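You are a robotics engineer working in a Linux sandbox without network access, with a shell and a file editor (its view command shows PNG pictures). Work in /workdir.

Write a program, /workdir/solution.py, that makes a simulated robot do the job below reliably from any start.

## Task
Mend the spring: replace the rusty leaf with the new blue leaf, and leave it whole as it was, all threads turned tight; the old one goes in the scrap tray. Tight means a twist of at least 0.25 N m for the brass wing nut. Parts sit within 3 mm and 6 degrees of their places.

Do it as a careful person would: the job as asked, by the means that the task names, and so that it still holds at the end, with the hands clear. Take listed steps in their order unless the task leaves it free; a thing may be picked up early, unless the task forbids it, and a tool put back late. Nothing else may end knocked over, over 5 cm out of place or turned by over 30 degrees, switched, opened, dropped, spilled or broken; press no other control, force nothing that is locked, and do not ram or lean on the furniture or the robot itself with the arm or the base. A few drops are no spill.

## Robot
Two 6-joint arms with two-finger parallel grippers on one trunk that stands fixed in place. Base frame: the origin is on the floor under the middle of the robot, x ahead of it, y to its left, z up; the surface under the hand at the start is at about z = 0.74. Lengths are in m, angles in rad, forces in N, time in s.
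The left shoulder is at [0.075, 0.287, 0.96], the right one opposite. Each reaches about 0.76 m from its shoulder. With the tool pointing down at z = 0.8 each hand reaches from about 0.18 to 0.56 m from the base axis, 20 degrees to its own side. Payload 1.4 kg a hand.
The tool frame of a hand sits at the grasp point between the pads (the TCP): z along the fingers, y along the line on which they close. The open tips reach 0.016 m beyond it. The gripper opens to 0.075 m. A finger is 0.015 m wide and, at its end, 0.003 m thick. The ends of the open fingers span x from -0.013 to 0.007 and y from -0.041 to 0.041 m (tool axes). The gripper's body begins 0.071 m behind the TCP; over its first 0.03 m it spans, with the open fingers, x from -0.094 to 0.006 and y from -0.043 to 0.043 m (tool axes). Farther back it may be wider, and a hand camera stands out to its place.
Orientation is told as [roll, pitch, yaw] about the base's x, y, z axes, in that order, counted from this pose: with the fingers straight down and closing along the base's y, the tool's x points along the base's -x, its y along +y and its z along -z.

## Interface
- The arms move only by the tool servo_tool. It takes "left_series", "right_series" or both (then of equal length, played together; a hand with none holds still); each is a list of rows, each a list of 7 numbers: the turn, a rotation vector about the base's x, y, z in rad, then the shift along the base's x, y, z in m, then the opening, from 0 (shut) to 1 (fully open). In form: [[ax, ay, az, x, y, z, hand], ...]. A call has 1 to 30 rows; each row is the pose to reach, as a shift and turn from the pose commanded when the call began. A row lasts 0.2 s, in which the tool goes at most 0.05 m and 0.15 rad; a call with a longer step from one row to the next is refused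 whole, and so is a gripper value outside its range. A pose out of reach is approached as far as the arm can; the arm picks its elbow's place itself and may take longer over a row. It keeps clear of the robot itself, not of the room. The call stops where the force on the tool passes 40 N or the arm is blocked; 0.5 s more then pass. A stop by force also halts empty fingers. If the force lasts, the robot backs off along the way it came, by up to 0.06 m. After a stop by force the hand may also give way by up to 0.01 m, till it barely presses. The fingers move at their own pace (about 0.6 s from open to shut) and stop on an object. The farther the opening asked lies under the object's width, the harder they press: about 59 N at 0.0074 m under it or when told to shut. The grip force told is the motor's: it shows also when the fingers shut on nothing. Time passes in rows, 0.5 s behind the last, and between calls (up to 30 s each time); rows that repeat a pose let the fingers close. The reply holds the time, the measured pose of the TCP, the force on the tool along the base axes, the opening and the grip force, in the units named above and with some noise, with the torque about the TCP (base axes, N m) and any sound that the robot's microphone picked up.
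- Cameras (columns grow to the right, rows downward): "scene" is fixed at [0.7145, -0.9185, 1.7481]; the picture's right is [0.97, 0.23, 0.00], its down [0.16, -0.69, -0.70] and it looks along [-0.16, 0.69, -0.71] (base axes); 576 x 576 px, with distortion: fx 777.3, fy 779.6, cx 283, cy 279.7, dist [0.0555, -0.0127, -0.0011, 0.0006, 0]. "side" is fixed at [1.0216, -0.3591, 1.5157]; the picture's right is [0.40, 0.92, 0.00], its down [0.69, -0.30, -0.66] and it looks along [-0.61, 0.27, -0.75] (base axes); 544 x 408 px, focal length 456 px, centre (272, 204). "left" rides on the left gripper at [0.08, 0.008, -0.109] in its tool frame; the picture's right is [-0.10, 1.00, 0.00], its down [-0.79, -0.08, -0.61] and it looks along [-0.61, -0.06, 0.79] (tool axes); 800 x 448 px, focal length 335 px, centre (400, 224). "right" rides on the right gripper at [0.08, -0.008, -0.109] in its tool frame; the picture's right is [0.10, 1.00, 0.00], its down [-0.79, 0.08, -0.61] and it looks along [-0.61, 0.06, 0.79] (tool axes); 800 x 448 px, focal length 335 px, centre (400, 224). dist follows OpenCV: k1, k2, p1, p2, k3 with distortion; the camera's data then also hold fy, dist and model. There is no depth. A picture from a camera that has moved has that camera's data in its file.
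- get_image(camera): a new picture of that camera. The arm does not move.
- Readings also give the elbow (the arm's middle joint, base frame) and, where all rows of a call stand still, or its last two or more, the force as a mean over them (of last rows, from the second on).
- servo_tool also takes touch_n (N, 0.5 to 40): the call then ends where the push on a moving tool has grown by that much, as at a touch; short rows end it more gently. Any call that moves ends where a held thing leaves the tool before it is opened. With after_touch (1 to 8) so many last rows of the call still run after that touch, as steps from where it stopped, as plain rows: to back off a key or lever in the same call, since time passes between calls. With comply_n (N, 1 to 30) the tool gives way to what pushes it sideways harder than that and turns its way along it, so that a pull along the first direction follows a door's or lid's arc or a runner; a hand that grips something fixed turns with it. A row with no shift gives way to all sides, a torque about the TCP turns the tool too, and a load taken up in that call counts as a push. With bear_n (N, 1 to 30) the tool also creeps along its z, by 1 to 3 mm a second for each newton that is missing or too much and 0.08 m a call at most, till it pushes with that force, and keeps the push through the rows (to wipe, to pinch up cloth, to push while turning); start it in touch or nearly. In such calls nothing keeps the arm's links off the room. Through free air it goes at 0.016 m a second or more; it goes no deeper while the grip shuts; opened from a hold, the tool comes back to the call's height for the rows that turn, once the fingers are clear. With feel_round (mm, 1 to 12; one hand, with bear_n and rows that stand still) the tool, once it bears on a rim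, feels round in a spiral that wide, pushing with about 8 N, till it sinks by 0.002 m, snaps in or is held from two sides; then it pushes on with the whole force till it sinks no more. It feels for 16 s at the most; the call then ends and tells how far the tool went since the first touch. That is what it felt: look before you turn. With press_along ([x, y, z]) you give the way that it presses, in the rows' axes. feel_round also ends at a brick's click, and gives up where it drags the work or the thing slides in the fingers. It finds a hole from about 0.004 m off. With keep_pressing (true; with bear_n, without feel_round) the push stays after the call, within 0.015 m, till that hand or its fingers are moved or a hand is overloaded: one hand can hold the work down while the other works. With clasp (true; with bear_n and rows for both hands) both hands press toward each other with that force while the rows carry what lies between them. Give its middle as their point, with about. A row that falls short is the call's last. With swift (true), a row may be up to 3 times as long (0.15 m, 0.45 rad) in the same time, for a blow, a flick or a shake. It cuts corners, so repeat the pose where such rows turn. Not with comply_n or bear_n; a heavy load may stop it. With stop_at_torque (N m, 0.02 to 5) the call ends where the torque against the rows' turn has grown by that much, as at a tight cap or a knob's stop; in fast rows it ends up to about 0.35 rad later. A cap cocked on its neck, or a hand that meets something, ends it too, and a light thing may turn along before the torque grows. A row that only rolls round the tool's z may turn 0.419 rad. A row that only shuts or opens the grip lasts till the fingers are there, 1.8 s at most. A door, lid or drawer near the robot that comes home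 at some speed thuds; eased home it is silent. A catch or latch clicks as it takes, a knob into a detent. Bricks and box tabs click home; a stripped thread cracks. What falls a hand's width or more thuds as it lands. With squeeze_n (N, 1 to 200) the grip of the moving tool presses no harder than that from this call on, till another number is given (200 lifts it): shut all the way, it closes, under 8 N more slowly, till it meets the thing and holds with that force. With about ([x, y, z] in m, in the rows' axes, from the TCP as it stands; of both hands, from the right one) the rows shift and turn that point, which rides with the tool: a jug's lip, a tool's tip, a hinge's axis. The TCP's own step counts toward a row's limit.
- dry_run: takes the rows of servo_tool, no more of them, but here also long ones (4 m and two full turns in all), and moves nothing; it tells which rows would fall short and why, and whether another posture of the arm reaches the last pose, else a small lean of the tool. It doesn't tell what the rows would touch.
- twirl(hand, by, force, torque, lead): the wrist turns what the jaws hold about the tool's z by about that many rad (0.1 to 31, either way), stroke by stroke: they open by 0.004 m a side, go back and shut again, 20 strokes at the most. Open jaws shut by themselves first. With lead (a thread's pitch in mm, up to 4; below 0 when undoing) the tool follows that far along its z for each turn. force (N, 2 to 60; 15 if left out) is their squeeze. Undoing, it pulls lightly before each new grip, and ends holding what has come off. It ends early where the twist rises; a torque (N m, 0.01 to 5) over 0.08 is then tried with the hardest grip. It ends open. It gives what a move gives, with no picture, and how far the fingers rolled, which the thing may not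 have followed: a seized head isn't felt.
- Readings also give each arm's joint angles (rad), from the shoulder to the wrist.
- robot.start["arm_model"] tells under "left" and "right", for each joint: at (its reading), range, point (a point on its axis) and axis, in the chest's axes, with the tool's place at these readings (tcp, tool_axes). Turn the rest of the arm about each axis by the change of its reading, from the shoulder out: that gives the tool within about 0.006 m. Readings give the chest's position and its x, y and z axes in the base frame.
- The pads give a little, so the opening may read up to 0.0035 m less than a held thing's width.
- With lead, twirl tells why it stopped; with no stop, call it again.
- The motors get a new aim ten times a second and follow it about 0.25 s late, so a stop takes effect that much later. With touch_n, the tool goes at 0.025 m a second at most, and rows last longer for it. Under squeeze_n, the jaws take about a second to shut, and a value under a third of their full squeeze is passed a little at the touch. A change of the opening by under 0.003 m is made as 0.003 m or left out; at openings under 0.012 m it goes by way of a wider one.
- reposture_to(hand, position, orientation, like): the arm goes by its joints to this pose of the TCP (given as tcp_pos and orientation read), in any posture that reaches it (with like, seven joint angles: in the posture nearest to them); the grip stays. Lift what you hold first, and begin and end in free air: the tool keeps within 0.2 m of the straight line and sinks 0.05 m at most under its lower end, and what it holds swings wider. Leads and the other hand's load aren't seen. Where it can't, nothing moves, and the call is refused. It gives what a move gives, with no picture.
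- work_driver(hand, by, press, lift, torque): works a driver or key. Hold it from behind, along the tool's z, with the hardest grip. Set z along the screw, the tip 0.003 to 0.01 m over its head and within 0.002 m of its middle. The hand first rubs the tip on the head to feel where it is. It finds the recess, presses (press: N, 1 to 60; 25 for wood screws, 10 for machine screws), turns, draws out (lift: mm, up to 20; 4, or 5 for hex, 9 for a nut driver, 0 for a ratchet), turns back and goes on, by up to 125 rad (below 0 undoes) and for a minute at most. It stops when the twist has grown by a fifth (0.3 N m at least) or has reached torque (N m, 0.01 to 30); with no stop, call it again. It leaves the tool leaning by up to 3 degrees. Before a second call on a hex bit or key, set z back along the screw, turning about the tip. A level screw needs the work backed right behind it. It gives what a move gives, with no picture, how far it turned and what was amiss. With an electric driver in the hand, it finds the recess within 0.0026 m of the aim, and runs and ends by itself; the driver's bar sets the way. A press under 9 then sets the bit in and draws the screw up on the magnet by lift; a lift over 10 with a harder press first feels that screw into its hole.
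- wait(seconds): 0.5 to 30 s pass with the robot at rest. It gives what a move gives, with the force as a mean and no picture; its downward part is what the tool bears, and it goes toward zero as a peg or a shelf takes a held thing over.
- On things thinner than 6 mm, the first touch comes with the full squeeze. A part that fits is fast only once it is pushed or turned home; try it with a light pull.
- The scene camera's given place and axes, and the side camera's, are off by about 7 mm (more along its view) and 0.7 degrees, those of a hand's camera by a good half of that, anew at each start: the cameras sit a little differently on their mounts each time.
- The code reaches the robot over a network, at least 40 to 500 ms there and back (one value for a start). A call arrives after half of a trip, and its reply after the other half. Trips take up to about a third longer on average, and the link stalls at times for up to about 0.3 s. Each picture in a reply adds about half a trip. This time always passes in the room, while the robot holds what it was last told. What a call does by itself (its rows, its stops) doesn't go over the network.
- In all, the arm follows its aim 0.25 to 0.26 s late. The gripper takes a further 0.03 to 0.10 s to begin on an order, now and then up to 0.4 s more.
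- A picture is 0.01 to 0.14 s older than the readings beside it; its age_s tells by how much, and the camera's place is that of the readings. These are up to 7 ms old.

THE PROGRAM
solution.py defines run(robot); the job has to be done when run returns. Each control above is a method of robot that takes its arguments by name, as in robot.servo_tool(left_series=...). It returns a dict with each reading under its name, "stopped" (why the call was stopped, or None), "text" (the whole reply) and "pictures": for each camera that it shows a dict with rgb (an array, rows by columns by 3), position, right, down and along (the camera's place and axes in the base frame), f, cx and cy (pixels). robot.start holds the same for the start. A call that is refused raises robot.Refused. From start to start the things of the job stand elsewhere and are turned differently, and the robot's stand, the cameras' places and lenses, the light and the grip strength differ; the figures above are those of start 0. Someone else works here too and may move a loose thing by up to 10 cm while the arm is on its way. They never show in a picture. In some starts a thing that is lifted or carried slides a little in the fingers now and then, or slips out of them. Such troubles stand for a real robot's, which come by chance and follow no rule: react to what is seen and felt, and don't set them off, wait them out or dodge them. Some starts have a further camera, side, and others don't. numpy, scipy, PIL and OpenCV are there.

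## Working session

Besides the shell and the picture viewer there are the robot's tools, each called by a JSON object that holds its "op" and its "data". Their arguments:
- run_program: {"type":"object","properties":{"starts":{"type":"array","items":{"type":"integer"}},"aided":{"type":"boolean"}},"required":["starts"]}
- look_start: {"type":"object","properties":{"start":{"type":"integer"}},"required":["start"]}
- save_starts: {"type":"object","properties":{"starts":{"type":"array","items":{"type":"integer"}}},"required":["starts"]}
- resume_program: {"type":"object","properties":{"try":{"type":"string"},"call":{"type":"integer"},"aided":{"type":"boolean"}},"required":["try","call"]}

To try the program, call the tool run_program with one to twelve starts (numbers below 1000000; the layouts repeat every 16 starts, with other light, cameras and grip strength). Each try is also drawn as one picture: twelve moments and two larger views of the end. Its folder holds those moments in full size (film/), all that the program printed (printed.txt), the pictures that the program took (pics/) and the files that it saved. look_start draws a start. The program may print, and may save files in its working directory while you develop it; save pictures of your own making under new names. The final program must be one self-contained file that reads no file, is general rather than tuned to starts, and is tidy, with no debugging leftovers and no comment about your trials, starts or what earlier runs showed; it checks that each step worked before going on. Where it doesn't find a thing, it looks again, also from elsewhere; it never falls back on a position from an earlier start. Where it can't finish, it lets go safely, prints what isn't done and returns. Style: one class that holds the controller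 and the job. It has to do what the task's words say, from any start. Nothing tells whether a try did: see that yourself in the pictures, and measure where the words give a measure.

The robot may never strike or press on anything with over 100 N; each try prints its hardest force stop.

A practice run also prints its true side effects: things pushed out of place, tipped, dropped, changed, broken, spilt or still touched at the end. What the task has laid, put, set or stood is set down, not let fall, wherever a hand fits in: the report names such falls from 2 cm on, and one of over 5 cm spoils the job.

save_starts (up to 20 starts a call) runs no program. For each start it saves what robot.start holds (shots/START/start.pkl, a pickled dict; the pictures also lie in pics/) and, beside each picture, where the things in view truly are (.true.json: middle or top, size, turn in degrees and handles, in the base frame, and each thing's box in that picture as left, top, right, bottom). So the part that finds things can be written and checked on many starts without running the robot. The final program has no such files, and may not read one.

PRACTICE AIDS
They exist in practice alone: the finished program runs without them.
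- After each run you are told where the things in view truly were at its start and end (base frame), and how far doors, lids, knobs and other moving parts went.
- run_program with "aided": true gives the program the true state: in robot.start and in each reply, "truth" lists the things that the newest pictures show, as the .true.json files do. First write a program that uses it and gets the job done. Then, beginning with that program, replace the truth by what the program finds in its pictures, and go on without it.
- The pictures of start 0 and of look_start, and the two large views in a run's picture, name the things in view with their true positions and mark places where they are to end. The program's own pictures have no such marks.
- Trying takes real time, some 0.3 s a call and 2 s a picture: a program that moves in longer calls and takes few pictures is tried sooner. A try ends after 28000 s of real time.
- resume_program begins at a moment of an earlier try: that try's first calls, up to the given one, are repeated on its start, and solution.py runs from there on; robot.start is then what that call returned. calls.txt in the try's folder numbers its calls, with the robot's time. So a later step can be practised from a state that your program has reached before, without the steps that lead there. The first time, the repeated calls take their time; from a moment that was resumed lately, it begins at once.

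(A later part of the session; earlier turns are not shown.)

```bash
cd /workdir; cat src/d_ctl.py
```

```text
# ---------------------------------------------------------------- the things of the job

def loose_part(shape, home, lies, fitted=True, weight=0.0, **fitting):
    """A thing of the job. Its pose counts from the tool while it is held, and is None while unknown.

    On the spring, freedom bounds the steps that it can make from its home, play tells how far from there to
    look for it, and way_out how it comes off. Each way in which it can lie loose, the usual one first, has
    its rest pose, grips with their costs for carrying it, handles for dragging it, and maybe a slant from
    which it falls upright.
    """
    return SimpleNamespace(shape=shape, home=home, lies=lies, fitted=fitted, pose=home if fitted else None, floor=0.0,
                           spot=None, last_seen=shift(y=-120), weight=weight, fitters=HANDS, **lies[0], **fitting)


def leaf_part(half_length, material, top, rest_height, fitted=True):
    """A leaf is held across its middle if it lies arch up or on its back, and by its faces if it is on its edge."""
    shape = leaf_solid(half_length, material)
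    handles = [((x, 0), yaw) for x in (0, -35, 35, -65, 65, -100, 100) for yaw in (0, 180) if abs(x) < half_length - 15]
    lies = [dict(rest=rest, width=35.0, opening=53.0, handles=handles, slant=None,
                 grips=[(lean / 25, inv(rest) @ pinch((0, 0, height), yaw, lean))
                        for yaw in (0, 180) for lean in (0, 10, 18, 25, 31, 36, 40)])
            for rest, height in ((shift(z=rest_height), rest_height - LEAF_BITE), (turn("x", 180), 2.3))]
    for side in (1, -1):
        rest = tipped(shape, 90 * side)
        lies.append(dict(rest=rest, width=8.0, opening=30.0, handles=[], slant=tipped(shape, 47 * side),
                         grips=[(abs(x) / 8 + abs(lean) / 25, inv(rest) @ pinch((x, 4 * side, 24), yaw, lean))
                                for x, yaw, lean in product((0, -9, 9, -18, 18), (0, 180), (0, 18, 35))]))
    return loose_part(shape, shift(z=top), lies, fitted, 0.043 * half_length,
                      way_out=shift(z=35), freedom=np.outer((-4, 4), (0, 0, 0, 0, 0, 1)),
                      play=[spread((0.7, 0.7, 1), (0.7, 0.7, 3)), spread((1, 1, 10), (3, 3, 8)),
                            spread((10, 6, 12), (5, 6, 8))])


def pin_part(x):
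    lie = dict(rest=shift(z=7), width=13.0, opening=31.0, handles=[((0, 9), 90), ((0, 9), -90)], slant=None,
               grips=[(abs(lean - 30) / 10, pinch((0, 6, -4.5), 90, lean)) for lean in (25, 30, 35, 40)])
    return loose_part(pin_solid(), shift(x, PIN_HOME_Y, 82.5) @ turn("x", 1.8), [lie],
                      way_out=shift(y=-65), freedom=np.outer((-40, 0), (0, 1, 0, 0, 0, 0)),
                      play=[spread((0.5, 2, 0.4), (0.7, 3, 1)), spread((1, 25, 1), 3)])


def nut_part():
    """The nut is held by its hub while it is upright, and by the tips of its wings while it is tipped over."""
    shape = nut_solid()
    lies = [dict(rest=np.eye(4), width=20.0, opening=62.0, grips=[], slant=None,
                 handles=[((0, 0), yaw) for yaw in (-20, 0, 20, 160, 180, 200)])]
    for rest in (tipped(shape, 123), tipped(shape, 90, 20), tipped(shape, 90, -20)):
        wing = carry(rest, np.array([0, 0, 15]))[1]
        lies.append(dict(rest=rest, width=48.0, opening=66.0, slant=tipped(shape, 36),
                         handles=[((0, wing), 90), ((0, wing), -90)],
                         grips=[(0.0, inv(rest) @ pinch((0, wing + lean / 14, 2), 90 * side, lean * side))
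                                for side in (1, -1) for lean in (-30, -15, 0, 15, 30, 37, 43)]))
    return loose_part(shape, shift(z=92), lies, way_out=shift(z=20),
                      freedom=np.array([(0, 0, 0, 0, 0, -4), (0, 0, 10, 0, 0, 4)]),
                      play=[spread((0.3, 0.3, 1.5), (0.5, 0.5, 10)), spread((0.5, 0.5, 4), (1, 1, 50)),
                            spread((1.5, 1.5, 3), (8, 8, 40))])


def require(condition, trouble):
    if not condition:
        raise RuntimeError(trouble)


class SpringMender:
    """Steers the arms by what the cameras see, and does the job with them."""

    def __init__(self, robot):
        self.robot = robot
        self.arms = {hand: read_arm(robot.start, hand) for hand in HANDS}
        self.base = np.eye(4)
        self.sightings = []
        self.woods = {}
        self.daring = 0.0
        self.bite = LEAF_BITE - 0.3
        self.votes = np.zeros((2, len(AXES[0]), len(AXES[1])))
        self.take_readings(robot.start)
        self.parts = {
            "stand": loose_part(stand_solid(), np.eye(4), [dict(rest=np.eye(4))]),
            "rusty leaf": leaf_part(130, RUST, 84, 17.4),
            "short leaf": leaf_part(85, DARK, 92, 11.2),
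            "blue leaf": leaf_part(130, BLUE, 84, 17.4, fitted=False),
            "nut": nut_part(),
            "left pin": pin_part(-CLIP_X),
            "right pin": pin_part(CLIP_X),
            "tray": loose_part(tray_solid(), None, [dict(rest=np.eye(4))], fitted=False)}

    # ------------------------------------------------------------ where the hands are

    def take_readings(self, reply):
        self.reply = reply
        for hand, arm in self.arms.items():
            arm.width = reply[hand + "_grip_width"] * 1000
            self.set_joints(hand, reading_pose(reply, hand), np.array(reply[hand + "_joint angles"])[arm.real])

    def set_joints(self, hand, reading, guess):
        arm = self.arms[hand]
        joints = inverse(arm, reading, guess, 0.3)
        arm.travel += norm(joints - arm.joints)
        arm.joints = joints

    def node(self, hand, joints):
        """A posture of an arm, with the tool's pose as the motors tell it."""
        arm = self.arms[hand]
        pose, jacobian = forward(arm, joints)
        pose = self.base @ pose
        return SimpleNamespace(hand=hand, joints=joints, load=arm.load, pose=pose,
                               travel=arm.travel + norm(joints - arm.joints),
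                               basis=error_basis(pose, np.kron(np.eye(2), self.base[:3, :3]) @ jacobian))

    def shared_error(self, node, others):
        bases = np.array([other.basis for other in others])
        return np.einsum("af,nf,nbf->anb", node.basis, error_variances(node, others), bases).reshape(6, -1)

    def learn(self, node, true_pose, covariance):
        """Add a sighting to the Gaussian process that tells how far the motors' readings are off."""
        node.error, node.noise = gap(node.pose, true_pose), covariance + spread(0.1, 0.03)
        self.sightings = self.sightings[:10] + self.sightings[10:][-110:] + [node]
        gram = np.vstack([self.shared_error(each, self.sightings) for each in self.sightings])
        for i, each in enumerate(self.sightings):
            gram[6 * i:6 * i + 6, 6 * i:6 * i + 6] += each.noise
        self.precision = inv(gram)
        weights = self.precision @ np.concatenate([each.error for each in self.sightings])
        self.terms = np.array([w @ each.basis for w, each in zip(weights.reshape(-1, 6), self.sightings)])

    def error_terms(self, node):
        if not self.sightings:
            return np.zeros(node.basis.shape[1])
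        return (error_variances(node, self.sightings) * self.terms).sum(0)

    def doubt(self, node):
        covariance = self.shared_error(node, [node])
        if self.sightings:
            shared = self.shared_error(node, self.sightings)
            covariance = covariance - shared @ self.precision @ shared.T
        return (covariance + covariance.T) / 2

    def robot_frame(self):
        """Where the robot's base stands, by all sightings so far."""
        return nudge(np.eye(4), self.error_terms(self.node("left", self.arms["left"].joints))[:6]) @ self.base

    def tool(self, hand, joints=None):
        """The true pose of the tool, now or at other joint angles."""
        node = self.node(hand, self.arms[hand].joints if joints is None else joints)
        return nudge(node.pose, node.basis @ self.error_terms(node))

    def joints_for(self, hand, goal, joints):
        """The joint angles, near the given ones, that truly bring the tool to the goal."""
        for _ in range(4):
            before, node = joints, self.node(hand, joints)
            reading = inv(self.base) @ nudge(goal, -node.basis @ self.error_terms(node))
            joints = inverse(self.arms[hand], reading, joints)
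            if np.abs(joints - before).max() < 0.004:
                break
        return joints

    # ------------------------------------------------------------ moving

    def play(self, hand, commands, **options):
        """Send the arm through these joint angles. Tells why it stopped, if it did."""
        arm = self.arms[hand]
        while commands:
            commands, start = in_short_steps(arm, [arm.command, *commands]), forward(arm, arm.command)[0]
            steps = [gap(start, forward(arm, joints)[0]) for joints in commands[:30]]
            rows = [[*step[3:].tolist(), *(step[:3] / 1000).tolist(), arm.opening / FULL_OPENING] for step in steps]
            self.take_readings(self.robot.servo_tool(**{hand + "_series": rows}, **options))
            if self.reply["stopped"]:
                arm.command, arm.lead = arm.joints, -arm.sag
                return self.reply["stopped"]
            arm.command = arm.joints + commands[-1] - arm.aim if self.fell_short() else commands[len(rows) - 1]
            commands = commands[30:]
        return None

    def fell_short(self):
        return "out of reach" in self.reply["text"]

    def drive(self, hand, *goals, stride=30.0, push=(0, 0, 0), **options):
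        """Go through the goals in straight lines, leading each joint by its friction, its sag and the force on it."""
        arm = self.arms[hand]
        arm.parked, force = False, np.add(push, (0, 0, arm.load)) @ self.base[:3, :3]
        pose, joints, commands = self.tool(hand), arm.joints, []
        for goal in goals:
            way = gap(pose, goal)
            count = max(int(max(norm(way[:3]) / stride, norm(way[3:]) / 0.13)) + 1, 3 // len(goals))
            for share in np.arange(1, count + 1) / count:
                arm.aim = self.joints_for(hand, nudge(pose, way * share), joints)
                arm.lead, joints = friction_lead(arm.lead, arm.aim - joints), arm.aim
                command = arm.aim + arm.lead + arm.sag + force @ forward(arm, joints)[1][:3] / JOINT_STIFFNESS
                commands.append(np.clip(command, *arm.limits))
            pose = goal
        return self.play(hand, commands + commands[-1:], **options)

    def press(self, hand, *goals, stride=4.0, push=(0, 0, 0)):
        """Drive toward a pose that something may keep the hand from, and push on that with a force."""
        stop = self.drive(hand, *goals, stride=stride, push=push)
        require(not stop, stop)

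    def take_up(self, hand):
        """Add to the joints' lead what they fell short by in the last move."""
        arm = self.arms[hand]
        short = np.clip(arm.aim - arm.joints, -0.03, 0.03) * (not self.fell_short())
        arm.sag, arm.lead = arm.sag + 0.2 * short, arm.lead + 0.7 * short

    def move(self, hand, *goals, tolerance=12.0, stride=30.0):
        """Drive through free air, then correct the last pose till it is within the tolerance."""
        arm = self.arms[hand]
        sag, misses = arm.sag, []
        while len(misses) < 10:
            self.press(hand, *(goals[-1:] if misses else goals), stride=stride)
            off = gap(self.tool(hand), goals[-1])
            misses.append(norm(off[:3]))
            hindered = self.fell_short() or norm(np.add(self.reply[hand + "_force"], (0, 0, arm.load))) > 6
            if hindered and len(misses) > 2 and min(misses[-3:]) > 4:
                arm.sag, arm.lead = sag, arm.lead + arm.sag - sag
                break
            self.take_up(hand)
            if norm(off[:3] / tolerance) < 1 and norm(off[3:]) < 0.015 + 0.004 * np.max(tolerance):
                return
        if misses[-1] > 15:
            arm.setbacks.append(goals[-1])
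            raise RuntimeError(f"something is in the {hand} hand's way")

    def set_opening(self, hand, opening):
        arm = self.arms[hand]
        arm.opening = float(opening)
        self.play(hand, [arm.command])

    def route(self, hand, goal):
        """Tool poses on the way to the goal, in an arc over the work and round what stands higher."""
        arm, start, robot = self.arms[hand], self.tool(hand), self.robot_frame()
        way = gap(start, goal)
        count = int(max(norm(way[:2]) / 22, norm(way[3:]) / 0.11)) + 2
        direct = np.array([self.tool(hand, joints) for joints in
                           np.linspace(arm.joints, self.joints_for(hand, goal, arm.zero), count)])
        direct[:, 2, 3], share = np.linspace((start[2, 3], 0), (goal[2, 3], 1), count).T
        points, field = hand_points(hand, max(arm.opening, arm.width)), overhead(self.obstacles(arm.held))
        if arm.held:
            points = np.vstack([points, carry(self.parts[arm.held].pose, self.parts[arm.held].shape.points)])
        routes = []
        for bulge, angle in [(0, 0), *product((35, 70, 110), np.arange(8) * np.pi / 4)]:
            route = direct.copy()
            route[:, :2, 3] += np.outer(bulge * (2 - np.abs(4 * share - 2)).clip(0, 1), (np.cos(angle), np.sin(angle)))
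            heights, low = route[:, 2, 3], np.ones(count, bool)
            enough = np.minimum(clearance(field, level(0, 0, np.maximum(180 - heights, 0), 0) @ route, points) - 1, 18)
            while low.any():
                low[low] = clearance(field, route[low], points) < enough[low]
                heights[low] += 6
            arch = np.minimum(np.maximum.accumulate(heights), np.maximum.accumulate(heights[::-1])[::-1])
            heights[:] = np.maximum(heights, np.minimum(ndimage.maximum_filter1d(arch, 5), 185))
            for _ in range(12):
                beyond = np.isinf(strain(arm, inv(robot) @ route))
                inward = carry(robot, arm.points[0])[:2] - route[beyond, :2, 3]
                route[beyond, :2, 3] += 3 * inward / norm(inward, axis=1)[:, None]
            crowded = (np.maximum(18 - clearance(field, route, points), 0) ** 2).sum()
            routes.append((crowded + bulge / 2 + 100 * beyond.sum(), route))
            if crowded < 15:
                break
        return min(routes, key=lambda each: each[0])[1]

    def travel(self, hand, goal, tolerance=12.0):
        self.move(hand, *self.route(hand, goal), goal, tolerance=tolerance)

    def park(self, *hands):
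        for hand in hands:
            if not self.arms[hand].parked:
                self.travel(hand, self.robot_frame() @ grip((275, 365 if hand == "left" else -365, 1000), 0, 3), 25.0)
                self.arms[hand].parked = True

    # ------------------------------------------------------------ seeing

    def place_of(self, name):
        for hand, arm in self.arms.items():
            if arm.held == name:
                return self.tool(hand) @ self.parts[name].pose
< truncated lines 277-475 >
...10, 0, 15, 30, 45)))).T
        tools = np.array([grip((x, y, 0), yaw, lean) @ shift(z=-190) for yaw, lean in zip(yaws, leans)])
        facing = np.cos(np.radians(np.subtract.outer(yaws, bearings))).max(1)
        view = clearance(self.obstacles(), tools, np.linspace((80, 0, -109), (12, 0, 145), 24))
        hand = self.take_post(tools, np.abs(leans - slant) / 15 - 3 * facing - view.clip(-4) / 4)
        return [self.look(hand)] if hand else []

    def forget(self, name):
        part = self.parts[name]
        if part.pose is not None:
            vars(part).update(part.lies[0], last_seen=part.pose, pose=None, fitted=False)

    def find_on_spring(self, view, name):
        """Look whether a part sits in its place or lies loose on top of the spring."""
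        part, leaves = self.parts[name], [each for key, each in self.parts.items() if "leaf" in key and each.fitted]
        part.pose = part.last_seen
        part.fitted = self.measure_fitted(view, name)
        if not part.fitted:
            part.pose = None
        top = max([76.0, *(leaf.home[2, 3] for leaf in leaves)])
        return part.fitted or self.find_loose([view], name, (0, 0), 130, top)

    def find(self, name):
        """Make sure that the place of a part is known: look where it was last, and then all over the table."""
        part = self.parts[name]
        searches = [*(partial(self.overlook, *part.last_seen[:2, 3], bearing) for bearing in (90, 210, 330)),
                    self.survey_views,
                    *(partial(self.overlook, x, y, -y) for y in (-90, 90) for x in (-330, -110, 110, 330))]
        while part.pose is None:
            require(searches, f"the {name} is nowhere to be seen")
            views = searches.pop(0)()
            if views and (part.home is None or not self.find_on_spring(views[0], name)):
                self.find_loose(views, name, (0, -50), 430)
            if part.pose is not None and "leaf" in name and not part.fitted and not part.floor:
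                # Only from its side does a leaf show for sure which way up it lies.
                middle, yaw = part.pose[:2, 3], heading(part.pose)
                self.find_loose(self.overlook(*middle, yaw - 90, yaw + 90, slant=30), name, middle, 25)

    # ------------------------------------------------------------ planning

    def table(self):
        """For each cell of the plan, whether it is known to be table top: bare, or under a known thing."""
        wood, shown = (ndimage.uniform_filter(votes, 3) for votes in self.votes)
        top = (wood > 0.45 * shown) & (shown > 0.2)
        for name, part in self.parts.items():
            if part.pose is not None and all(arm.held != name for arm in self.arms.values()):
                cells = (carry(part.pose, part.shape.corners)[:, 1::-1] - AXES[0][0]) / CELL
                hull = cv2.convexHull(cells.round().astype(np.int32))
                top |= ndimage.binary_dilation(cv2.fillConvexPoly(np.zeros(top.shape), hull, 1), iterations=3)
        regions = ndimage.label(ndimage.binary_opening(ndimage.binary_closing(top, iterations=2), iterations=3))[0]
        return ndimage.binary_fill_holes(regions == regions[len(regions) // 2, len(regions) // 2])

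    def card(self):
        """The cells behind the spring where no table top shows: there the instruction card stands, leaning back."""
        return ~self.table() & (AXES[1] >= 48)

    def obstacles(self, without=None, spots=False):
        """The field of distances to all but one part, and if asked to the spots kept for the others."""
        field = np.full([len(axis) for axis in AXES], AMPLE, np.float32)
        card = self.card()
        card = (ndimage.distance_transform_edt(~card) - ndimage.distance_transform_edt(card)) * CELL
        for k in np.flatnonzero(AXES[2] < 280):
            back = int(0.45 * k)
            field[:, back:, k] = np.minimum(card[:, :card.shape[1] - back], AMPLE)
        stamp(field, TRUNK, self.robot_frame())
        for name, part in self.parts.items():
            for pose in (part.pose, part.spot if spots else None):
                if pose is not None and name != without:
                    stamp(field, part.shape, pose)
        return field

    def effort(self, field, hand, tools, opening, way_out=None):
        """What each tool pose costs in strain and crowding, coming from above; infinite where it can't be had."""
        arm, robot, points = self.arms[hand], inv(self.robot_frame()), hand_points(hand, opening)
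        ends = [tools] if way_out is None else [tools, way_out @ tools]
        cost = np.max([strain(arm, robot @ shift(z=35) @ tools, 1 + self.daring),
                       *(strain(arm, robot @ end, self.daring) for end in ends)], 0)
        for pose in arm.setbacks:
            apart = (tools - pose)[:, :3] * [(100, 100, 100, 1), (100, 100, 100, 1), (100, 100, 100, 0.3)]
            cost += 5 * np.exp(-(apart ** 2).sum((1, 2)) / 50 ** 2)
        body = points[points[:, 2] < -60]
        able = np.isfinite(cost)
        cost[able] += np.where((tools[able, 2, :3] @ body.T).min(1) + tools[able, 2, 3] > 6, 0, np.inf)
        for end in ends:
            able = np.isfinite(cost)
            cost[able] += crowding(clearance(field, end[able], points), 2 - 2 * self.daring, 16) / len(ends)
        return cost

    def ways(self, name, few, many, grips=None):
        """For each hand and grip: the effort of carrying the part between the best of few poses and each of many."""
        part, field = self.parts[name], overhead(self.obstacles(name))

        def effort(hand, pinched, poses):
            on_spring = poses[:, 2, 3].min() > 60
            cost = np.full(len(poses), np.inf if on_spring and hand not in part.fitters else 0.0)
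            if not on_spring:
                cost += crowding(clearance(field, shift(z=10) @ poses, part.shape.points), 5, 10)
            able = np.isfinite(cost)
            cost[able] = self.effort(field, hand, poses[able] @ pinched, part.opening,
                                     part.way_out if on_spring else None)
            return cost

        for hand, (cost, pinched) in grips or [(hand, each) for hand in HANDS for each in part.grips]:
            cost += 0 if grips else effort(hand, pinched, few).min()
            if np.isfinite(cost) and len(many):
                yield hand, pinched, cost + effort(hand, pinched, many)

    def onward(self, name, poses, goals):
        """The least effort of carrying the part from each of the poses to one of the goals."""
        return np.min([np.full(len(poses), np.inf), *(costs for _, _, costs in self.ways(name, goals, poses))], 0)

    def choose(self, name, goals, costs=0.0, start=None):
        """The hand, the grip and the goal for carrying the part with the least effort, if it can be done."""
        grips = [(hand, (0.0, inv(self.parts[name].pose))) for hand, arm in self.arms.items() if arm.held == name]
        start = self.place_of(name) if start is None else start
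        plans = [((costs + efforts).min(), hand, pinched, goals[(costs + efforts).argmin()])
                 for hand, pinched, efforts in self.ways(name, start[None], goals, grips)]
        cost, *plan = min(plans, key=lambda each: each[0], default=(np.inf,))
        return plan if np.isfinite(cost) else None

    def resting(self, name, poses):
        """What it costs to leave the part at each pose, so near the table's edge."""
        margins = np.float32(ndimage.distance_transform_edt(self.table()) * CELL)[..., None]
        return crowding(clearance(margins, poses, self.parts[name].shape.corners), 12, 40)

    def clear_spots(self, name, rest):
        """The places where there is room for the part to rest so, and their costs."""
        part = self.parts[name]
        x, y, yaw = np.meshgrid(np.arange(-420, 421, 14), np.arange(-252, 253, 12), np.arange(0, 360, 15))
        spots = level(x, y, 0, yaw) @ rest
        costs = norm(spots[:, :2, 3] - self.place_of(name)[:2, 3], axis=1) / 120 + self.resting(name, spots)
        spots, costs = spots[np.isfinite(costs)], costs[np.isfinite(costs)]
        costs += crowding(clearance(overhead(self.obstacles(name, True)), spots, part.shape.points), 12, AMPLE)
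        return spots[np.isfinite(costs)], costs[np.isfinite(costs)]

    def free_spots(self, name, dead_end=100):
        """Places on the table to lay the part, and their costs: those from which it gets on easily cost less."""
        spots, costs = self.clear_spots(name, self.parts[name].rest)
        return spots, costs + np.minimum(self.onward(name, spots, self.destinations(name)), dead_end)

    def destinations(self, name):
        """The poses at which a part may end; one that has fallen over first goes to where it can be righted."""
        part = self.parts[name]
        if not self.ready(name):
            spots, costs = self.clear_spots(name, part.rest if part.slant is None else part.slant)
            if part.slant is None:
                costs += np.min([efforts for _, _, efforts in self.turnings(name, spots)], 0)
            return spots[costs < costs.min() + 3]
        if name == "rusty leaf":
            x, y, yaw = np.meshgrid((-14, 0, 14), (-10, 0, 10), (-4, 0, 4, 176, 180, 184))
            return self.parts["tray"].pose @ level(x, y, TRAY_FLOOR, yaw) @ part.rest
        if name == "nut":
            return level(0, 0, NUT_MIDWAY, self.strokes.high + np.array([0, 180]))
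        return part.home @ level(0, 0, 0, (0, 180) if "leaf" in name else 0)

    def turnings(self, name, poses):
        """Ways to turn a leaf end over end where it lies on its back: the hand, its grips, and the effort at each pose.

        The hand lifts one end till the leaf hangs, tilts to swing it past the plumb line, and comes down in an arc.
        """
        part, field = self.parts[name], overhead(self.obstacles(name))
        handle = part.shape.corners[:, 0].max() - 24
        length, angles = 2 * handle + 24, np.radians(np.arange(0, 91, 10))
        places = np.c_[handle * (1 - 2 * np.sin(angles)), 0 * angles, 2.3 + (length + 12) * np.cos(angles)]
        places = np.vstack([(handle, 0, 2.3), places[0], places])
        for hand, yaw, end in product(HANDS, (0, 180), (1, -1)):
            leans = (15, 25, 70, 70, 30) if end > 0 else (30, 70, 25, 25, 15)
            leans = np.interp(range(len(places)), (0, 1, 2, 4, 9), leans)
            way = [pinch(place * (end, 1, 1), 0, lean) for place, lean in zip(places, leans)]
            way = inv(part.rest) @ turn("z", yaw) @ way
            efforts = [self.effort(field, hand, poses @ way[k], part.opening) for k in (0, 1, 2, 6, -1)]
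            yield hand, way, np.max(efforts, 0)

    def plan_turn(self, name):
        hand, way, effort = min(self.turnings(name, self.parts[name].pose[None]), key=lambda each: each[2][0])
        return (hand, way[0], way[1:]) if np.isfinite(effort[0]) and not self.parts[name].floor else None

    def plan_strokes(self):
        """Choose the hand, its lean and the half turn over which it works the nut."""
        nut, field, yaws, plans = self.parts["nut"], overhead(self.obstacles("nut")), np.arange(-270, 271, 5), []
        for hand in HANDS:
            for lean in (10, 15, 20, 25):
                tools = level(0, 0, NUT_MIDWAY, yaws) @ pinch(NUT_HUB, 0, lean)
                costs = self.effort(field, hand, tools, nut.opening, shift(z=20))
                worst = ndimage.maximum_filter1d(costs, 37, mode="constant", cval=np.inf)
                plans.append((worst.min() + abs(lean - 15) / 10, hand, lean, yaws[worst.argmin()]))
        cost, hand, lean, middle = min(plans)
        require(np.isfinite(cost), "there is no room to turn the nut")
        self.strokes = SimpleNamespace(hand=hand, grip=pinch(NUT_HUB, 0, lean), low=middle - 90, high=middle + 90)
        nut.fitters, nut.lies[0]["grips"][:] = [hand], [(0.0, pinch(NUT_HUB, yaw, lean)) for yaw in (0, 180)]

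    def drag_grips(self, name, field):
        """Cost, hand and grip for each way to pinch a lying part; the hand tilts away from what stands close by."""
        part, tilts = self.parts[name], np.array([0, -5, 5, -9, 9, -13, 13])
        opening = part.width + DRAG_PLAY
        heights = np.maximum(3 + 3.5 * self.daring, opening / 2 * np.abs(np.sin(np.radians(tilts))))
        for hand, (point, yaw), lean in product(HANDS, part.handles, (-15, 0, 15, 30, 40)):
            grips = inv(part.rest) @ [pinch((*point, height), yaw, lean, tilt) for tilt, height in zip(tilts, heights)]
            costs = self.effort(field, hand, part.pose @ grips, opening) + np.abs(tilts) / 3
            if np.isfinite(costs.min()):
                yield costs.min() + abs(lean) / 30 + norm(point) / 50, hand, grips[costs.argmin()]

    def plan_drag(self, name):
        """The hand, the grip and the way for sliding a part toward where it can be picked up."""
        part, field = self.parts[name], self.obstacles(name)
        x, y, yaw = np.meshgrid(*[np.arange(-200, 201, 10)] * 2, np.arange(-90, 91, 5), indexing="ij")
        poses = level(x + part.pose[0, 3], y + part.pose[1, 3], 0, yaw + heading(part.pose)) @ part.rest
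        start = len(poses) // 2
        # The part rides over the base plate, so only what stands higher than that is in its way.
        room = clearance(field[..., 3:9].min(2, keepdims=True), poses, part.shape.points)
        steps = 0.5 + crowding(room, min(2, room[start] - 1), 14)
        table_edge = AXES[1][self.table().any(0).argmax()] + 5
        steps[(poses[:, 1, :3] @ part.shape.corners.T).min(1) + poses[:, 1, 3] < table_edge] = np.inf
        field, ends = overhead(field), np.full(len(poses), np.inf)
        some = np.flatnonzero(np.isfinite(steps) & ((x % 20 == 0) & (y % 20 == 0) & (yaw % 10 == 0)).ravel())
        ends[some] = crowding(clearance(field, poses[some], part.shape.points), 12, AMPLE)
        ends[some] += self.resting(name, poses[some])
        some = np.flatnonzero(np.isfinite(ends))
        ends[some] += self.onward(name, poses[some], self.destinations(name))
        to_go = np.minimum(ends, flood(ends.reshape(x.shape), steps.reshape(x.shape)).ravel() + 10)
        plans = []
        for cost, hand, pinched in sorted(self.drag_grips(name, field), key=lambda each: each[0])[:16]:
            costs = np.where(np.isfinite(to_go), steps, np.inf)
            tools = shift(z=DRAG_LIFT) @ poses[np.isfinite(costs)] @ pinched
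            costs[np.isfinite(costs)] += self.effort(field, hand, tools, part.width + DRAG_PLAY)
            sums = flood(np.where((x == 0) & (y == 0) & (yaw == 0), 0, np.inf), 0.15 * costs.reshape(x.shape))
            totals = cost / 3 + sums.ravel() + to_go
            if totals.min() < totals[start]:
                way = trace_back(sums, np.unravel_index(totals.argmin(), x.shape))
                plans.append((totals.min(), hand, pinched, poses[np.ravel_multi_index(way.T, x.shape)]))
        return min(plans, key=lambda plan: plan[0], default=[None])[1:]
```

```bash
cd /workdir; cat src/e_job.py
```

```text
    # ------------------------------------------------------------ handling

    def sight(self, hand, name, reach):
        """Measure a part that is not in a hand, and search round its place if it has been moved."""
        view, part = self.look(hand), self.parts[name]
        if part.fitted:
            seen = self.measure_fitted(view, name)
        else:
            before = part.pose
            seen = self.measure_lying(view, name, reach) and near(before, part.pose, reach + 2, 90)
            seen = seen or self.find_loose([view], name, before[:2, 3], 140, part.floor)
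        if not seen:
            self.forget(name)
        require(seen, f"the {name} is not where it was")

    def give_up(self, name):
        """Where there is no way to take a part, it is looked for anew at the next try."""
        self.forget(name)
        require(False, f"no hand can get at the {name}")

    def grasp(self, name, plan, opening=None):
        """Take hold of a part. plan() gives the hand, the grip and its purpose, anew whenever the part has moved."""
        part = self.parts[name]
        for _ in range(5):
            self.find(name)
            hand, pinched, purpose = plan() or self.give_up(name)
            arm, planned = self.arms[hand], part.pose
            self.park(*(other for other in HANDS if other != hand))
            arm.opening = arm.let_go = opening or part.opening
            self.travel(hand, shift(z=24 if part.fitted else 70) @ part.pose @ pinched, 4.0 if part.fitted else 12.0)
            self.sight(hand, name, 30)
            if not part.fitted and near(part.pose, planned, 10, 8):
                self.move(hand, shift(z=24) @ part.pose @ pinched, tolerance=4.0)
                self.sight(hand, name, 6)
            if near(part.pose, planned, 10, 25 if name == "nut" else 8):
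                break
        else:
            require(False, f"the {name} doesn't stay in its place")
        if opening:
            self.move(hand, shift(z=20) @ part.pose @ pinched, tolerance=(1.5, 1.5, 3))
        self.move(hand, part.pose @ pinched, tolerance=(2, 2, 1.2), stride=8.0)
        self.set_opening(hand, 0)
        # The jaws centre the part between them; along their faces it stays as it lay.
        part.pose = nudge(inv(pinched), gap(inv(pinched), inv(self.tool(hand)) @ part.pose) * (1, 0, 1, 0, 1, 0))
        arm.held, arm.grasped = name, part.pose
        if not self.holding(hand):
            self.take_readings(self.robot.wait(seconds=1.0))
        require(self.holding(hand), f"the {name} is not well between the fingers")
        return hand, purpose

    def holding(self, hand):
        arm = self.arms[hand]
        return abs(arm.width - self.parts[arm.held].width) < 2.5

    def release(self, hand):
        """Stop pushing, and open the fingers."""
        arm = self.arms[hand]
        part = self.parts[arm.held]
        part.pose, arm.held, arm.load = self.place_of(arm.held), None, 0.0
        self.drive(hand, self.tool(hand))
        self.set_opening(hand, arm.let_go)

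    def rise(self, hand, height=35.0):
        """Move up along the faces of the fingers."""
        tool = self.tool(hand)
        self.move(hand, shift(*height * (-DOWN - tool[2, 1] * tool[:3, 1])) @ tool, stride=10.0)

    def aim_held(self, hand, pose):
        """The tool's pose that puts the held part at this pose."""
        return pose @ inv(self.parts[self.arms[hand].held].pose)

    def lift_out(self, hand):
        """Draw the held part out of the spring, or lift it off the table."""
        arm, start = self.arms[hand], self.tool(hand)
        part = self.parts[arm.held]
        arm.load = part.weight
        if part.fitted and "leaf" in arm.held and self.bite > 3:
            self.press(hand, shift(z=22) @ start)
            if -self.reply[hand + "_force"][2] > part.weight + 5.5:
                arm.load, self.bite = 0.0, self.bite - 1.3
                self.press(hand, start)
                raise RuntimeError("the fingers have caught the leaf below too")
        self.move(hand, (part.way_out if part.fitted else shift(z=35)) @ start, stride=5.0)
        part.fitted, part.floor = False, 0.0

    def creep(self, hand, goal, along, step, aside=(0, 0), sway=0.0):
        """Inch the held part along a line to the goal. Tells whether it got there.

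        After each step the hand steers back to the line, or sways round it, and where the part sticks it
        pushes a little harder. Sideways the wrist is softer than downward, so it may lag farther.
        """
        arm, aim = self.arms[hand], self.aim_held(hand, goal)
        across, sag, behind = np.array([(1, 0, 0), np.cross(along, (1, 0, 0))]), arm.sag, 0.0
        left = wanted = gap(self.tool(hand), aim)[:3] @ along
        for k in range(30):
            if left < 1 or behind > max(9 + 2 * step, 17 * along @ INWARD):
                break
            wanted = max(min(left - step, wanted), 0)
            offset = aside + sway * k * np.array([np.cos(2.4 * k), np.sin(2.4 * k)])
            self.press(hand, shift(*(offset @ across - wanted * along)) @ aim)
            self.take_up(hand)
            left = gap(self.tool(hand), aim)[:3] @ along
            behind += left - wanted
        arm.sag, arm.lead = sag, np.clip(arm.lead + arm.sag - sag, -JOINT_FRICTION, JOINT_FRICTION)
        return left < 1

    def ease_off(self, hand, mouth):
        """Stop pushing and look. Gives how far the held part is from the mouth, and the line of sight to it."""
        self.press(hand, self.tool(hand))
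        camera, place = self.measure_held(hand).pose, self.place_of(self.arms[hand].held)
        return gap(mouth, place)[:3], gap(camera, place)[:3]

    def correct_held(self, hand, step):
        """Move the held part's pose by what a touch has shown: a picture doesn't tell its distance well."""
        arm = self.arms[hand]
        arm.grasped = self.parts[arm.held].pose = inv(self.tool(hand)) @ shift(*step) @ self.place_of(arm.held)

    def seek(self, hand, mouth, along, depth):
        """Bring the held part to where it meets a hole or the bolt, and feel it in by this depth."""
        arm, part = self.arms[hand], self.parts[self.arms[hand].held]
        for aside in (AIMS[0], AIMS[0], *AIMS, *2.2 * AIMS[1:3]):
            self.move(hand, self.aim_held(hand, shift(*-5 * along) @ mouth), tolerance=2.5, stride=6.0)
            self.measure_held(hand)
            in_hand = part.pose
            self.creep(hand, shift(*-0.5 * along) @ mouth, along, 4, aside)
            sunk = self.creep(hand, shift(*(depth + 2) * along) @ mouth, along, 1.5, aside, 0.13)
            off, ray = self.ease_off(hand, mouth)
            if sunk and off @ along > depth and norm(np.cross(off, along)) < 4:
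                part.pose, part.fitted = in_hand, True
                return
            if abs(off @ along) < 1.2 * depth:
                self.correct_held(hand, -ray / (ray @ along) * np.clip(off @ along, -2, 2))
        require(False, f"the {arm.held} doesn't go in")

    def set_down(self, hand, goal):
        """Lower the held part till the support bears it, let go, and see that it stays."""
        arm, name = self.arms[hand], self.arms[hand].held
        self.creep(hand, shift(z=3) @ goal, DOWN, 6, sway=0.1)
        require(self.place_of(name)[2, 3] < goal[2, 3] + 16, f"the {name} doesn't come down")
        arm.load = 0.0
        self.press(hand, self.aim_held(hand, shift(z=-2) @ goal))
        self.release(hand)
        self.rise(hand)
        self.sight(hand, name, 10)

    def lay(self, hand, goal):
        self.travel(hand, self.aim_held(hand, shift(z=25) @ goal))
        self.measure_held(hand)
        self.set_down(hand, goal)

    def drag(self, name):
        part = self.parts[name]
        if part.fitted or part.floor:
            self.give_up(name)
        hand, way = self.grasp(name, partial(self.plan_drag, name), part.width + DRAG_PLAY)
        arm = self.arms[hand]
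        arm.load = part.weight * 125 / (125 + norm(part.pose[:3, 3]))
        self.move(hand, *(self.aim_held(hand, shift(z=DRAG_LIFT) @ pose) for pose in way), stride=8.0)
        self.set_down(hand, way[-1])

    def turn_over(self, name):
        """Turn a leaf that lies on its back, in a grip so light that it swivels between the fingers."""
        hand, way = self.grasp(name, partial(self.plan_turn, name))
        arm, place = self.arms[hand], self.place_of(name)
        place = level(*place[:2, 3], 0, heading(place))[0] @ self.parts[name].rest
        try:
            self.play(hand, [arm.command], squeeze_n=2.4 * self.parts[name].weight)
            self.move(hand, *place @ way, stride=12.0, tolerance=4.0)
        finally:
            self.play(hand, [arm.command], squeeze_n=200)
        self.release(hand)
        self.parts[name].pose = place
        self.forget(name)
        self.rise(hand)

    def free(self, name):
        """Slide a leaf out from under what keeps it from being lifted."""
        for _ in range(6):
            self.find(name)
            if self.choose(name, self.destinations(name)) or self.choose(name, *self.free_spots(name, np.inf)):
                return
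            self.drag(name)
        require(False, f"the {name} can't be got free")

    def plan_pick(self, name, goals, costs=0.0):
        """As choose. The fingers reach only part way down a leaf that is on the spring, and deeper on a loose one."""
        part, plan = self.parts[name], self.choose(name, goals, costs)
        if plan and "leaf" in name and self.upright(name):
            plan[1] = shift(z=LEAF_BITE - (self.bite if part.fitted else min(9, part.rest[2, 3] - 2.5))) @ plan[1]
        return plan

    def plan_aside(self, name):
        spot = self.parts[name].spot
        return (spot is not None and self.plan_pick(name, spot[None])) or self.plan_pick(name, *self.free_spots(name))

    def put_aside(self, name):
        hand, goal = self.grasp(name, partial(self.plan_aside, name))
        self.lift_out(hand)
        self.lay(hand, goal)
        self.parts[name].spot = None

    def lay_aside(self, hand):
        """Find a place for the part in the hand, and lay it there."""
        name = self.arms[hand].held
        plan = self.plan_aside(name)
        require(plan, f"there is no room for the {name}")
        self.travel(hand, self.aim_held(hand, shift(z=30) @ plan[2]))
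        self.set_down(hand, plan[2])
        self.parts[name].spot = None

    def fetch(self, name):
        """Pick a part up with a grip that gets it to its destination, by way of other places if need be."""
        for _ in range(8):
            self.find(name)
            if not self.ready(name) and self.parts[name].slant is None and self.plan_turn(name):
                self.turn_over(name)
            elif self.choose(name, self.destinations(name)):
                hand, goal = self.grasp(name, lambda: self.plan_pick(name, self.destinations(name)))
                self.lift_out(hand)
                if self.ready(name):
                    return hand, goal
                self.lay(hand, goal)
            elif self.choose(name, *self.free_spots(name, np.inf)):
                self.put_aside(name)
            else:
                self.drag(name)
        require(False, f"the {name} can't be brought to its place")

    # ------------------------------------------------------------ the nut

    def on_nut(self, yaw, height):
        return shift(z=height) @ turn("z", yaw) @ self.strokes.grip

    def sweep(self, start, end, height):
        """Tool poses that turn the nut from one yaw to another and follow its thread."""
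        yaws = np.linspace(start, end, int(abs(end - start) / 7) + 2)[1:]
        return [self.on_nut(yaw, height + (yaw - start) / 360 * NUT_PITCH) for yaw in yaws]

    def grip_nut(self, begin, sense):
        """Grip the nut's hub across its wings, as near to the yaw begin as they allow. Gives the yaw and the height."""
        nut = self.parts["nut"]

        def plan():
            yaw = begin + sense * max((sense * (heading(nut.pose) - begin) + 25) % 180 - 25, 0)
            return self.strokes.hand, inv(nut.pose) @ self.on_nut(yaw, nut.pose[2, 3]), yaw

        return self.grasp("nut", plan)[1], self.place_of("nut")[2, 3]

    def pull_nut(self, hand):
        """Pull lightly at the nut. Tells whether it came off the bolt."""
        nut, start = self.parts["nut"], self.tool(hand)
        self.press(hand, shift(z=25) @ start)
        nut.fitted = self.tool(hand)[2, 3] < start[2, 3] + 12
        if nut.fitted:
            self.press(hand, start)
        return not nut.fitted

    def unscrew(self):
        hand, nut = self.strokes.hand, self.parts["nut"]
        for _ in range(24):
            self.find("nut")
            if not nut.fitted:
                self.take_off("nut")
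                return
            yaw, height = self.grip_nut(self.strokes.low, 1)
            stroke = self.sweep(yaw, self.strokes.high, height + 1)
            if height < 97:
                self.press(hand, *stroke, stride=30.0)
            else:
                self.drive(hand, *stroke, stop_at_torque=0.35)
                require(self.holding(hand), "the nut has slipped out")
                if self.pull_nut(hand):
                    self.measure_held(hand)
                    self.lay_aside(hand)
                    return
            self.release(hand)
            nut.pose[2, 3] = height + NUT_PITCH / 2
        require(False, "the nut doesn't come off")

    def twist(self, hand):
        """The torque with which the resting hand turns the nut clockwise."""
        self.take_readings(self.robot.wait(seconds=0.5))
        return self.reply[hand + "_moment"][2]

    def start_nut(self):
        """Set the nut on the bolt. It sinks only a little, so its rim first feels how high the bolt's top is."""
        hand = self.fetch("nut")[0]
        top = level(0, 0, BOLT_TOP, heading(self.on_nut(self.strokes.high, 0) @ self.parts["nut"].pose))[0]
        self.travel(hand, self.aim_held(hand, top @ shift(y=7, z=20)))
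        self.move(hand, self.aim_held(hand, top @ shift(y=7, z=7)), tolerance=2.5, stride=6.0)
        self.measure_held(hand)
        self.creep(hand, top @ shift(y=7, z=-7), DOWN, 2.5)
        off, ray = self.ease_off(hand, top)
        require(abs(off[2]) < 6, "the nut has missed the bolt")
        self.correct_held(hand, -ray / ray[2] * off[2])
        self.rise(hand, 6)
        self.seek(hand, top, DOWN, 1.4)

    def screw_on(self):
        hand, nut, low = self.strokes.hand, self.parts["nut"], self.strokes.low
        for _ in range(30):
            self.find("nut")
            if nut.fitted:
                yaw, height = self.grip_nut(self.strokes.high, -1)
            else:
                self.start_nut()
                yaw, height = self.strokes.high, NUT_MIDWAY
            stop = self.drive(hand, *self.sweep(yaw, low, height - 1), stop_at_torque=0.35)
            require(self.holding(hand), "the nut has slipped out")
            tight = stop and self.tighten(hand)
            self.release(hand)
            nut.pose[2, 3] = max(height - NUT_PITCH / 2, 92)
            if tight:
                self.rise(hand)
                self.sight(hand, "nut", 0)
                if nut.pose[2, 3] < NUT_MIDWAY:
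                    return
                self.unscrew()
        require(False, "the nut doesn't get tight")

    def tighten(self, hand):
        """Turn the seated nut on in small steps. Tells whether it got tight before the stroke ran out."""
        low, height = self.strokes.low, self.place_of("nut")[2, 3]
        reached, twist = low + (heading(self.tool(hand) @ inv(self.strokes.grip)) - low + 90) % 360 - 90, 0
        for yaw in np.arange(reached - 4, low - 16, -4):
            self.press(hand, self.on_nut(yaw, height - 1))
            twist = self.twist(hand)
            if twist > NUT_TIGHT:
                break
        return twist > 0.7 * NUT_TIGHT

    # ------------------------------------------------------------ the job

    def survey(self):
        pictures = self.robot.start["pictures"]
        for hand in HANDS:
            self.calibrate_mount(hand, pictures[hand])
        require(self.find_stand(pictures), "the spring is nowhere to be seen")
        for hand in HANDS:
            self.look(hand, pictures[hand])
        views = self.survey_views()
        require(views[0].sure, "the spring is not where it seemed to be")
        for name in ("blue leaf", "tray"):
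            self.find_loose(views, name, (0, -50), 430)
            self.find(name)

    def make_room(self):
        """Get the blue leaf to where it can be lifted, and keep a spot for each part that comes off."""
        self.free("blue leaf")
        self.plan_strokes()
        for name in ("rusty leaf", "short leaf", "nut", "left pin", "right pin"):
            if name != "rusty leaf" or not self.choose(name, self.destinations(name)):
                self.parts[name].spot = (self.choose(name, *self.free_spots(name)) or [None])[-1]

    def take_off(self, name):
        """Lay a part aside that is on the spring, or that has fallen into the tray."""
        self.find(name)
        if self.parts[name].fitted or self.parts[name].floor or self.in_tray(name):
            self.put_aside(name)

    def scrap(self, may_wait=False):
        """Take the rusty leaf to the tray. While the table is too crowded for that, it may wait off the spring."""
        name, tray = "rusty leaf", self.parts["tray"]
        self.find("tray")
        self.find(name)
        if not self.in_tray(name) and not self.choose(name, self.destinations(name)):
            self.take_off(name)
        if self.in_tray(name) or (may_wait and not self.choose(name, self.destinations(name))):
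            return
        hand, goal = self.fetch(name)
        inside = inv(tray.pose) @ goal
        self.travel(hand, self.aim_held(hand, shift(z=45) @ goal))
        view = self.measure_held(hand)
        if not (self.measure_lying(view, "tray", 10) or self.find_loose([view], "tray", tray.pose[:2, 3], 140)):
            self.lay_aside(hand)
            self.forget("tray")
            require(False, "the tray is not where it was")
        self.move(hand, self.aim_held(hand, shift(z=35) @ tray.pose @ inside))
        self.set_down(hand, tray.pose @ inside)
        require(self.in_tray(name), "the rusty leaf is not in the tray")

    def stack(self, name):
        hand, goal = self.fetch(name)
        part, mouth = self.parts[name], shift(z=BOLT_TOP + LEAF_THICKNESS - goal[2, 3]) @ goal
        # Over the bolt the leaf hides the spring from the camera, so the hand first looks from beside it.
        self.travel(hand, self.aim_held(hand, shift(y=-55, z=15) @ mouth))
        self.measure_held(hand)
        self.seek(hand, mouth, DOWN, 5)
        self.set_down(hand, goal)
        require(near(part.pose, goal, 4, 3), f"the {name} doesn't sit in its place")

    def push_home(self, hand):
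        """Push a pin that is in the near hole on through the far one, at other angles if it misses that."""
        name = self.arms[hand].held
        home = self.parts[name].home
        for pitch, yaw in (*2 * AIMS, AIMS[0]):
            goal = shift(home[0, 3], -20, PIN_HOLE_Z) @ turn("x", pitch) @ turn("z", yaw) @ shift(y=PIN_HOME_Y + 20)
            self.creep(hand, shift(y=-12) @ goal, INWARD, 7)
            if self.place_of(name)[1, 3] < PIN_MOUTH_Y + 15:
                self.move(hand, shift(y=-25) @ self.tool(hand), stride=5.0)
                self.parts[name].fitted = False
                require(False, f"the {name} has missed its hole")
            self.creep(hand, goal, INWARD, 3, sway=0.13)
            self.press(hand, self.aim_held(hand, goal), push=8 * INWARD)
            if self.place_of(name)[1, 3] > PIN_HOME_Y - 2.5:
                break
            self.press(hand, self.aim_held(hand, shift(y=-16) @ goal))
        self.press(hand, self.aim_held(hand, home), push=3 * INWARD)
        self.release(hand)
        self.rise(hand)

    def inspect_pin(self, name):
        """Look at a pin from along the spring, where it shows how far it is in."""
        yaws, leans = np.array(list(product(range(-60, 241, 15), (0, 12, 25, 35)))).T
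        tools = np.array([shift(self.parts[name].home[0, 3], -30, 145) @ turn("z", yaw)
                          @ grip((-25 - 1.7 * lean, 0, 0), 0, lean) for yaw, lean in zip(yaws, leans)])
        hand = self.take_post(tools, 8 * np.sin(np.radians(yaws)) ** 2 + leans / 30)
        require(hand, f"no camera can get a view of the {name}")
        self.sight(hand, name, 0)

    def insert(self, name):
        part = self.parts[name]
        mouth = shift(part.home[0, 3], PIN_MOUTH_Y, PIN_HOLE_Z)
        for _ in range(3):
            self.find(name)
            if part.fitted:
                hand = self.grasp(name, partial(self.choose, name, part.home[None], start=part.home))[0]
            else:
                hand = self.fetch(name)[0]
                self.travel(hand, self.aim_held(hand, shift(y=-14) @ mouth))
                self.seek(hand, mouth, INWARD, 7)
            self.push_home(hand)
            self.inspect_pin(name)
            if near(part.pose, part.home, 1.8, 4.5):
                return
        require(near(part.pose, part.home, 2.8, 45), f"the {name} is not home")

    def steps(self):
        return [("look the bench over", self.survey),
                ("make room", self.make_room),
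                ("take out the left pin", partial(self.take_off, "left pin")),
                ("take out the right pin", partial(self.take_off, "right pin")),
                ("take off the nut", self.unscrew),
                ("take off the short leaf", partial(self.take_off, "short leaf")),
                ("take off the rusty leaf", partial(self.scrap, may_wait=True)),
                ("put on the blue leaf", partial(self.stack, "blue leaf")),
                ("put on the short leaf", partial(self.stack, "short leaf")),
                ("screw the nut tight", self.screw_on),
                ("put in the left pin", partial(self.insert, "left pin")),
                ("put in the right pin", partial(self.insert, "right pin")),
                ("put the rusty leaf in the tray", self.scrap),
                ("move the hands clear", partial(self.park, *HANDS))]

    def recover(self):
        """After a trouble, note where the hands were, to shun that next time, and leave them empty and clear."""
        self.take_readings(self.robot.wait(seconds=1.0))
        for hand, arm in self.arms.items():
            name = arm.held
            arm.setbacks.append(self.tool(hand))
            if name and self.holding(hand) and not self.parts[name].fitted:
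                self.parts[name].spot = None
                self.rise(hand, 15)
                self.lay_aside(hand)
            elif name:
                self.release(hand)
                self.forget(name)
            if not arm.parked and self.sightings and self.tool(hand)[2, 3] < 150:
                self.drive(hand, shift(z=35) @ self.tool(hand), stride=10.0)

    def let_go(self):
        """Lower whatever is still in a hand onto what lies below it, and open."""
        for hand, arm in self.arms.items():
            if arm.held:
                name, place = arm.held, self.place_of(arm.held)
                self.attempt(partial(self.creep, hand, shift(z=-place[2, 3]) @ place, DOWN, 8))
                self.release(hand)
                self.forget(name)
                self.rise(hand)

    def attempt(self, action):
        try:
            action()
        except Exception as trouble:
            print("Trouble:", trouble)
            return False
        return True

    def mend(self):
        """Do the steps in their order, and try each a few times."""
        steps, troubles = self.steps(), 0
        while steps and troubles < 12:
            self.daring = min(troubles // 2, 1)
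            if self.attempt(steps[0][1]):
                steps, troubles = steps[1:], 0
                for arm in self.arms.values():
                    arm.setbacks.clear()
            else:
                troubles += 1
                if not any(self.attempt(self.recover) for _ in range(2)):
                    self.attempt(self.let_go)
        if steps:
            self.attempt(partial(self.park, *HANDS))
            print("Not done:", "; ".join(title for title, _ in steps))
        else:
            print("The spring is mended.")


def run(robot):
    SpringMender(robot).mend()
```

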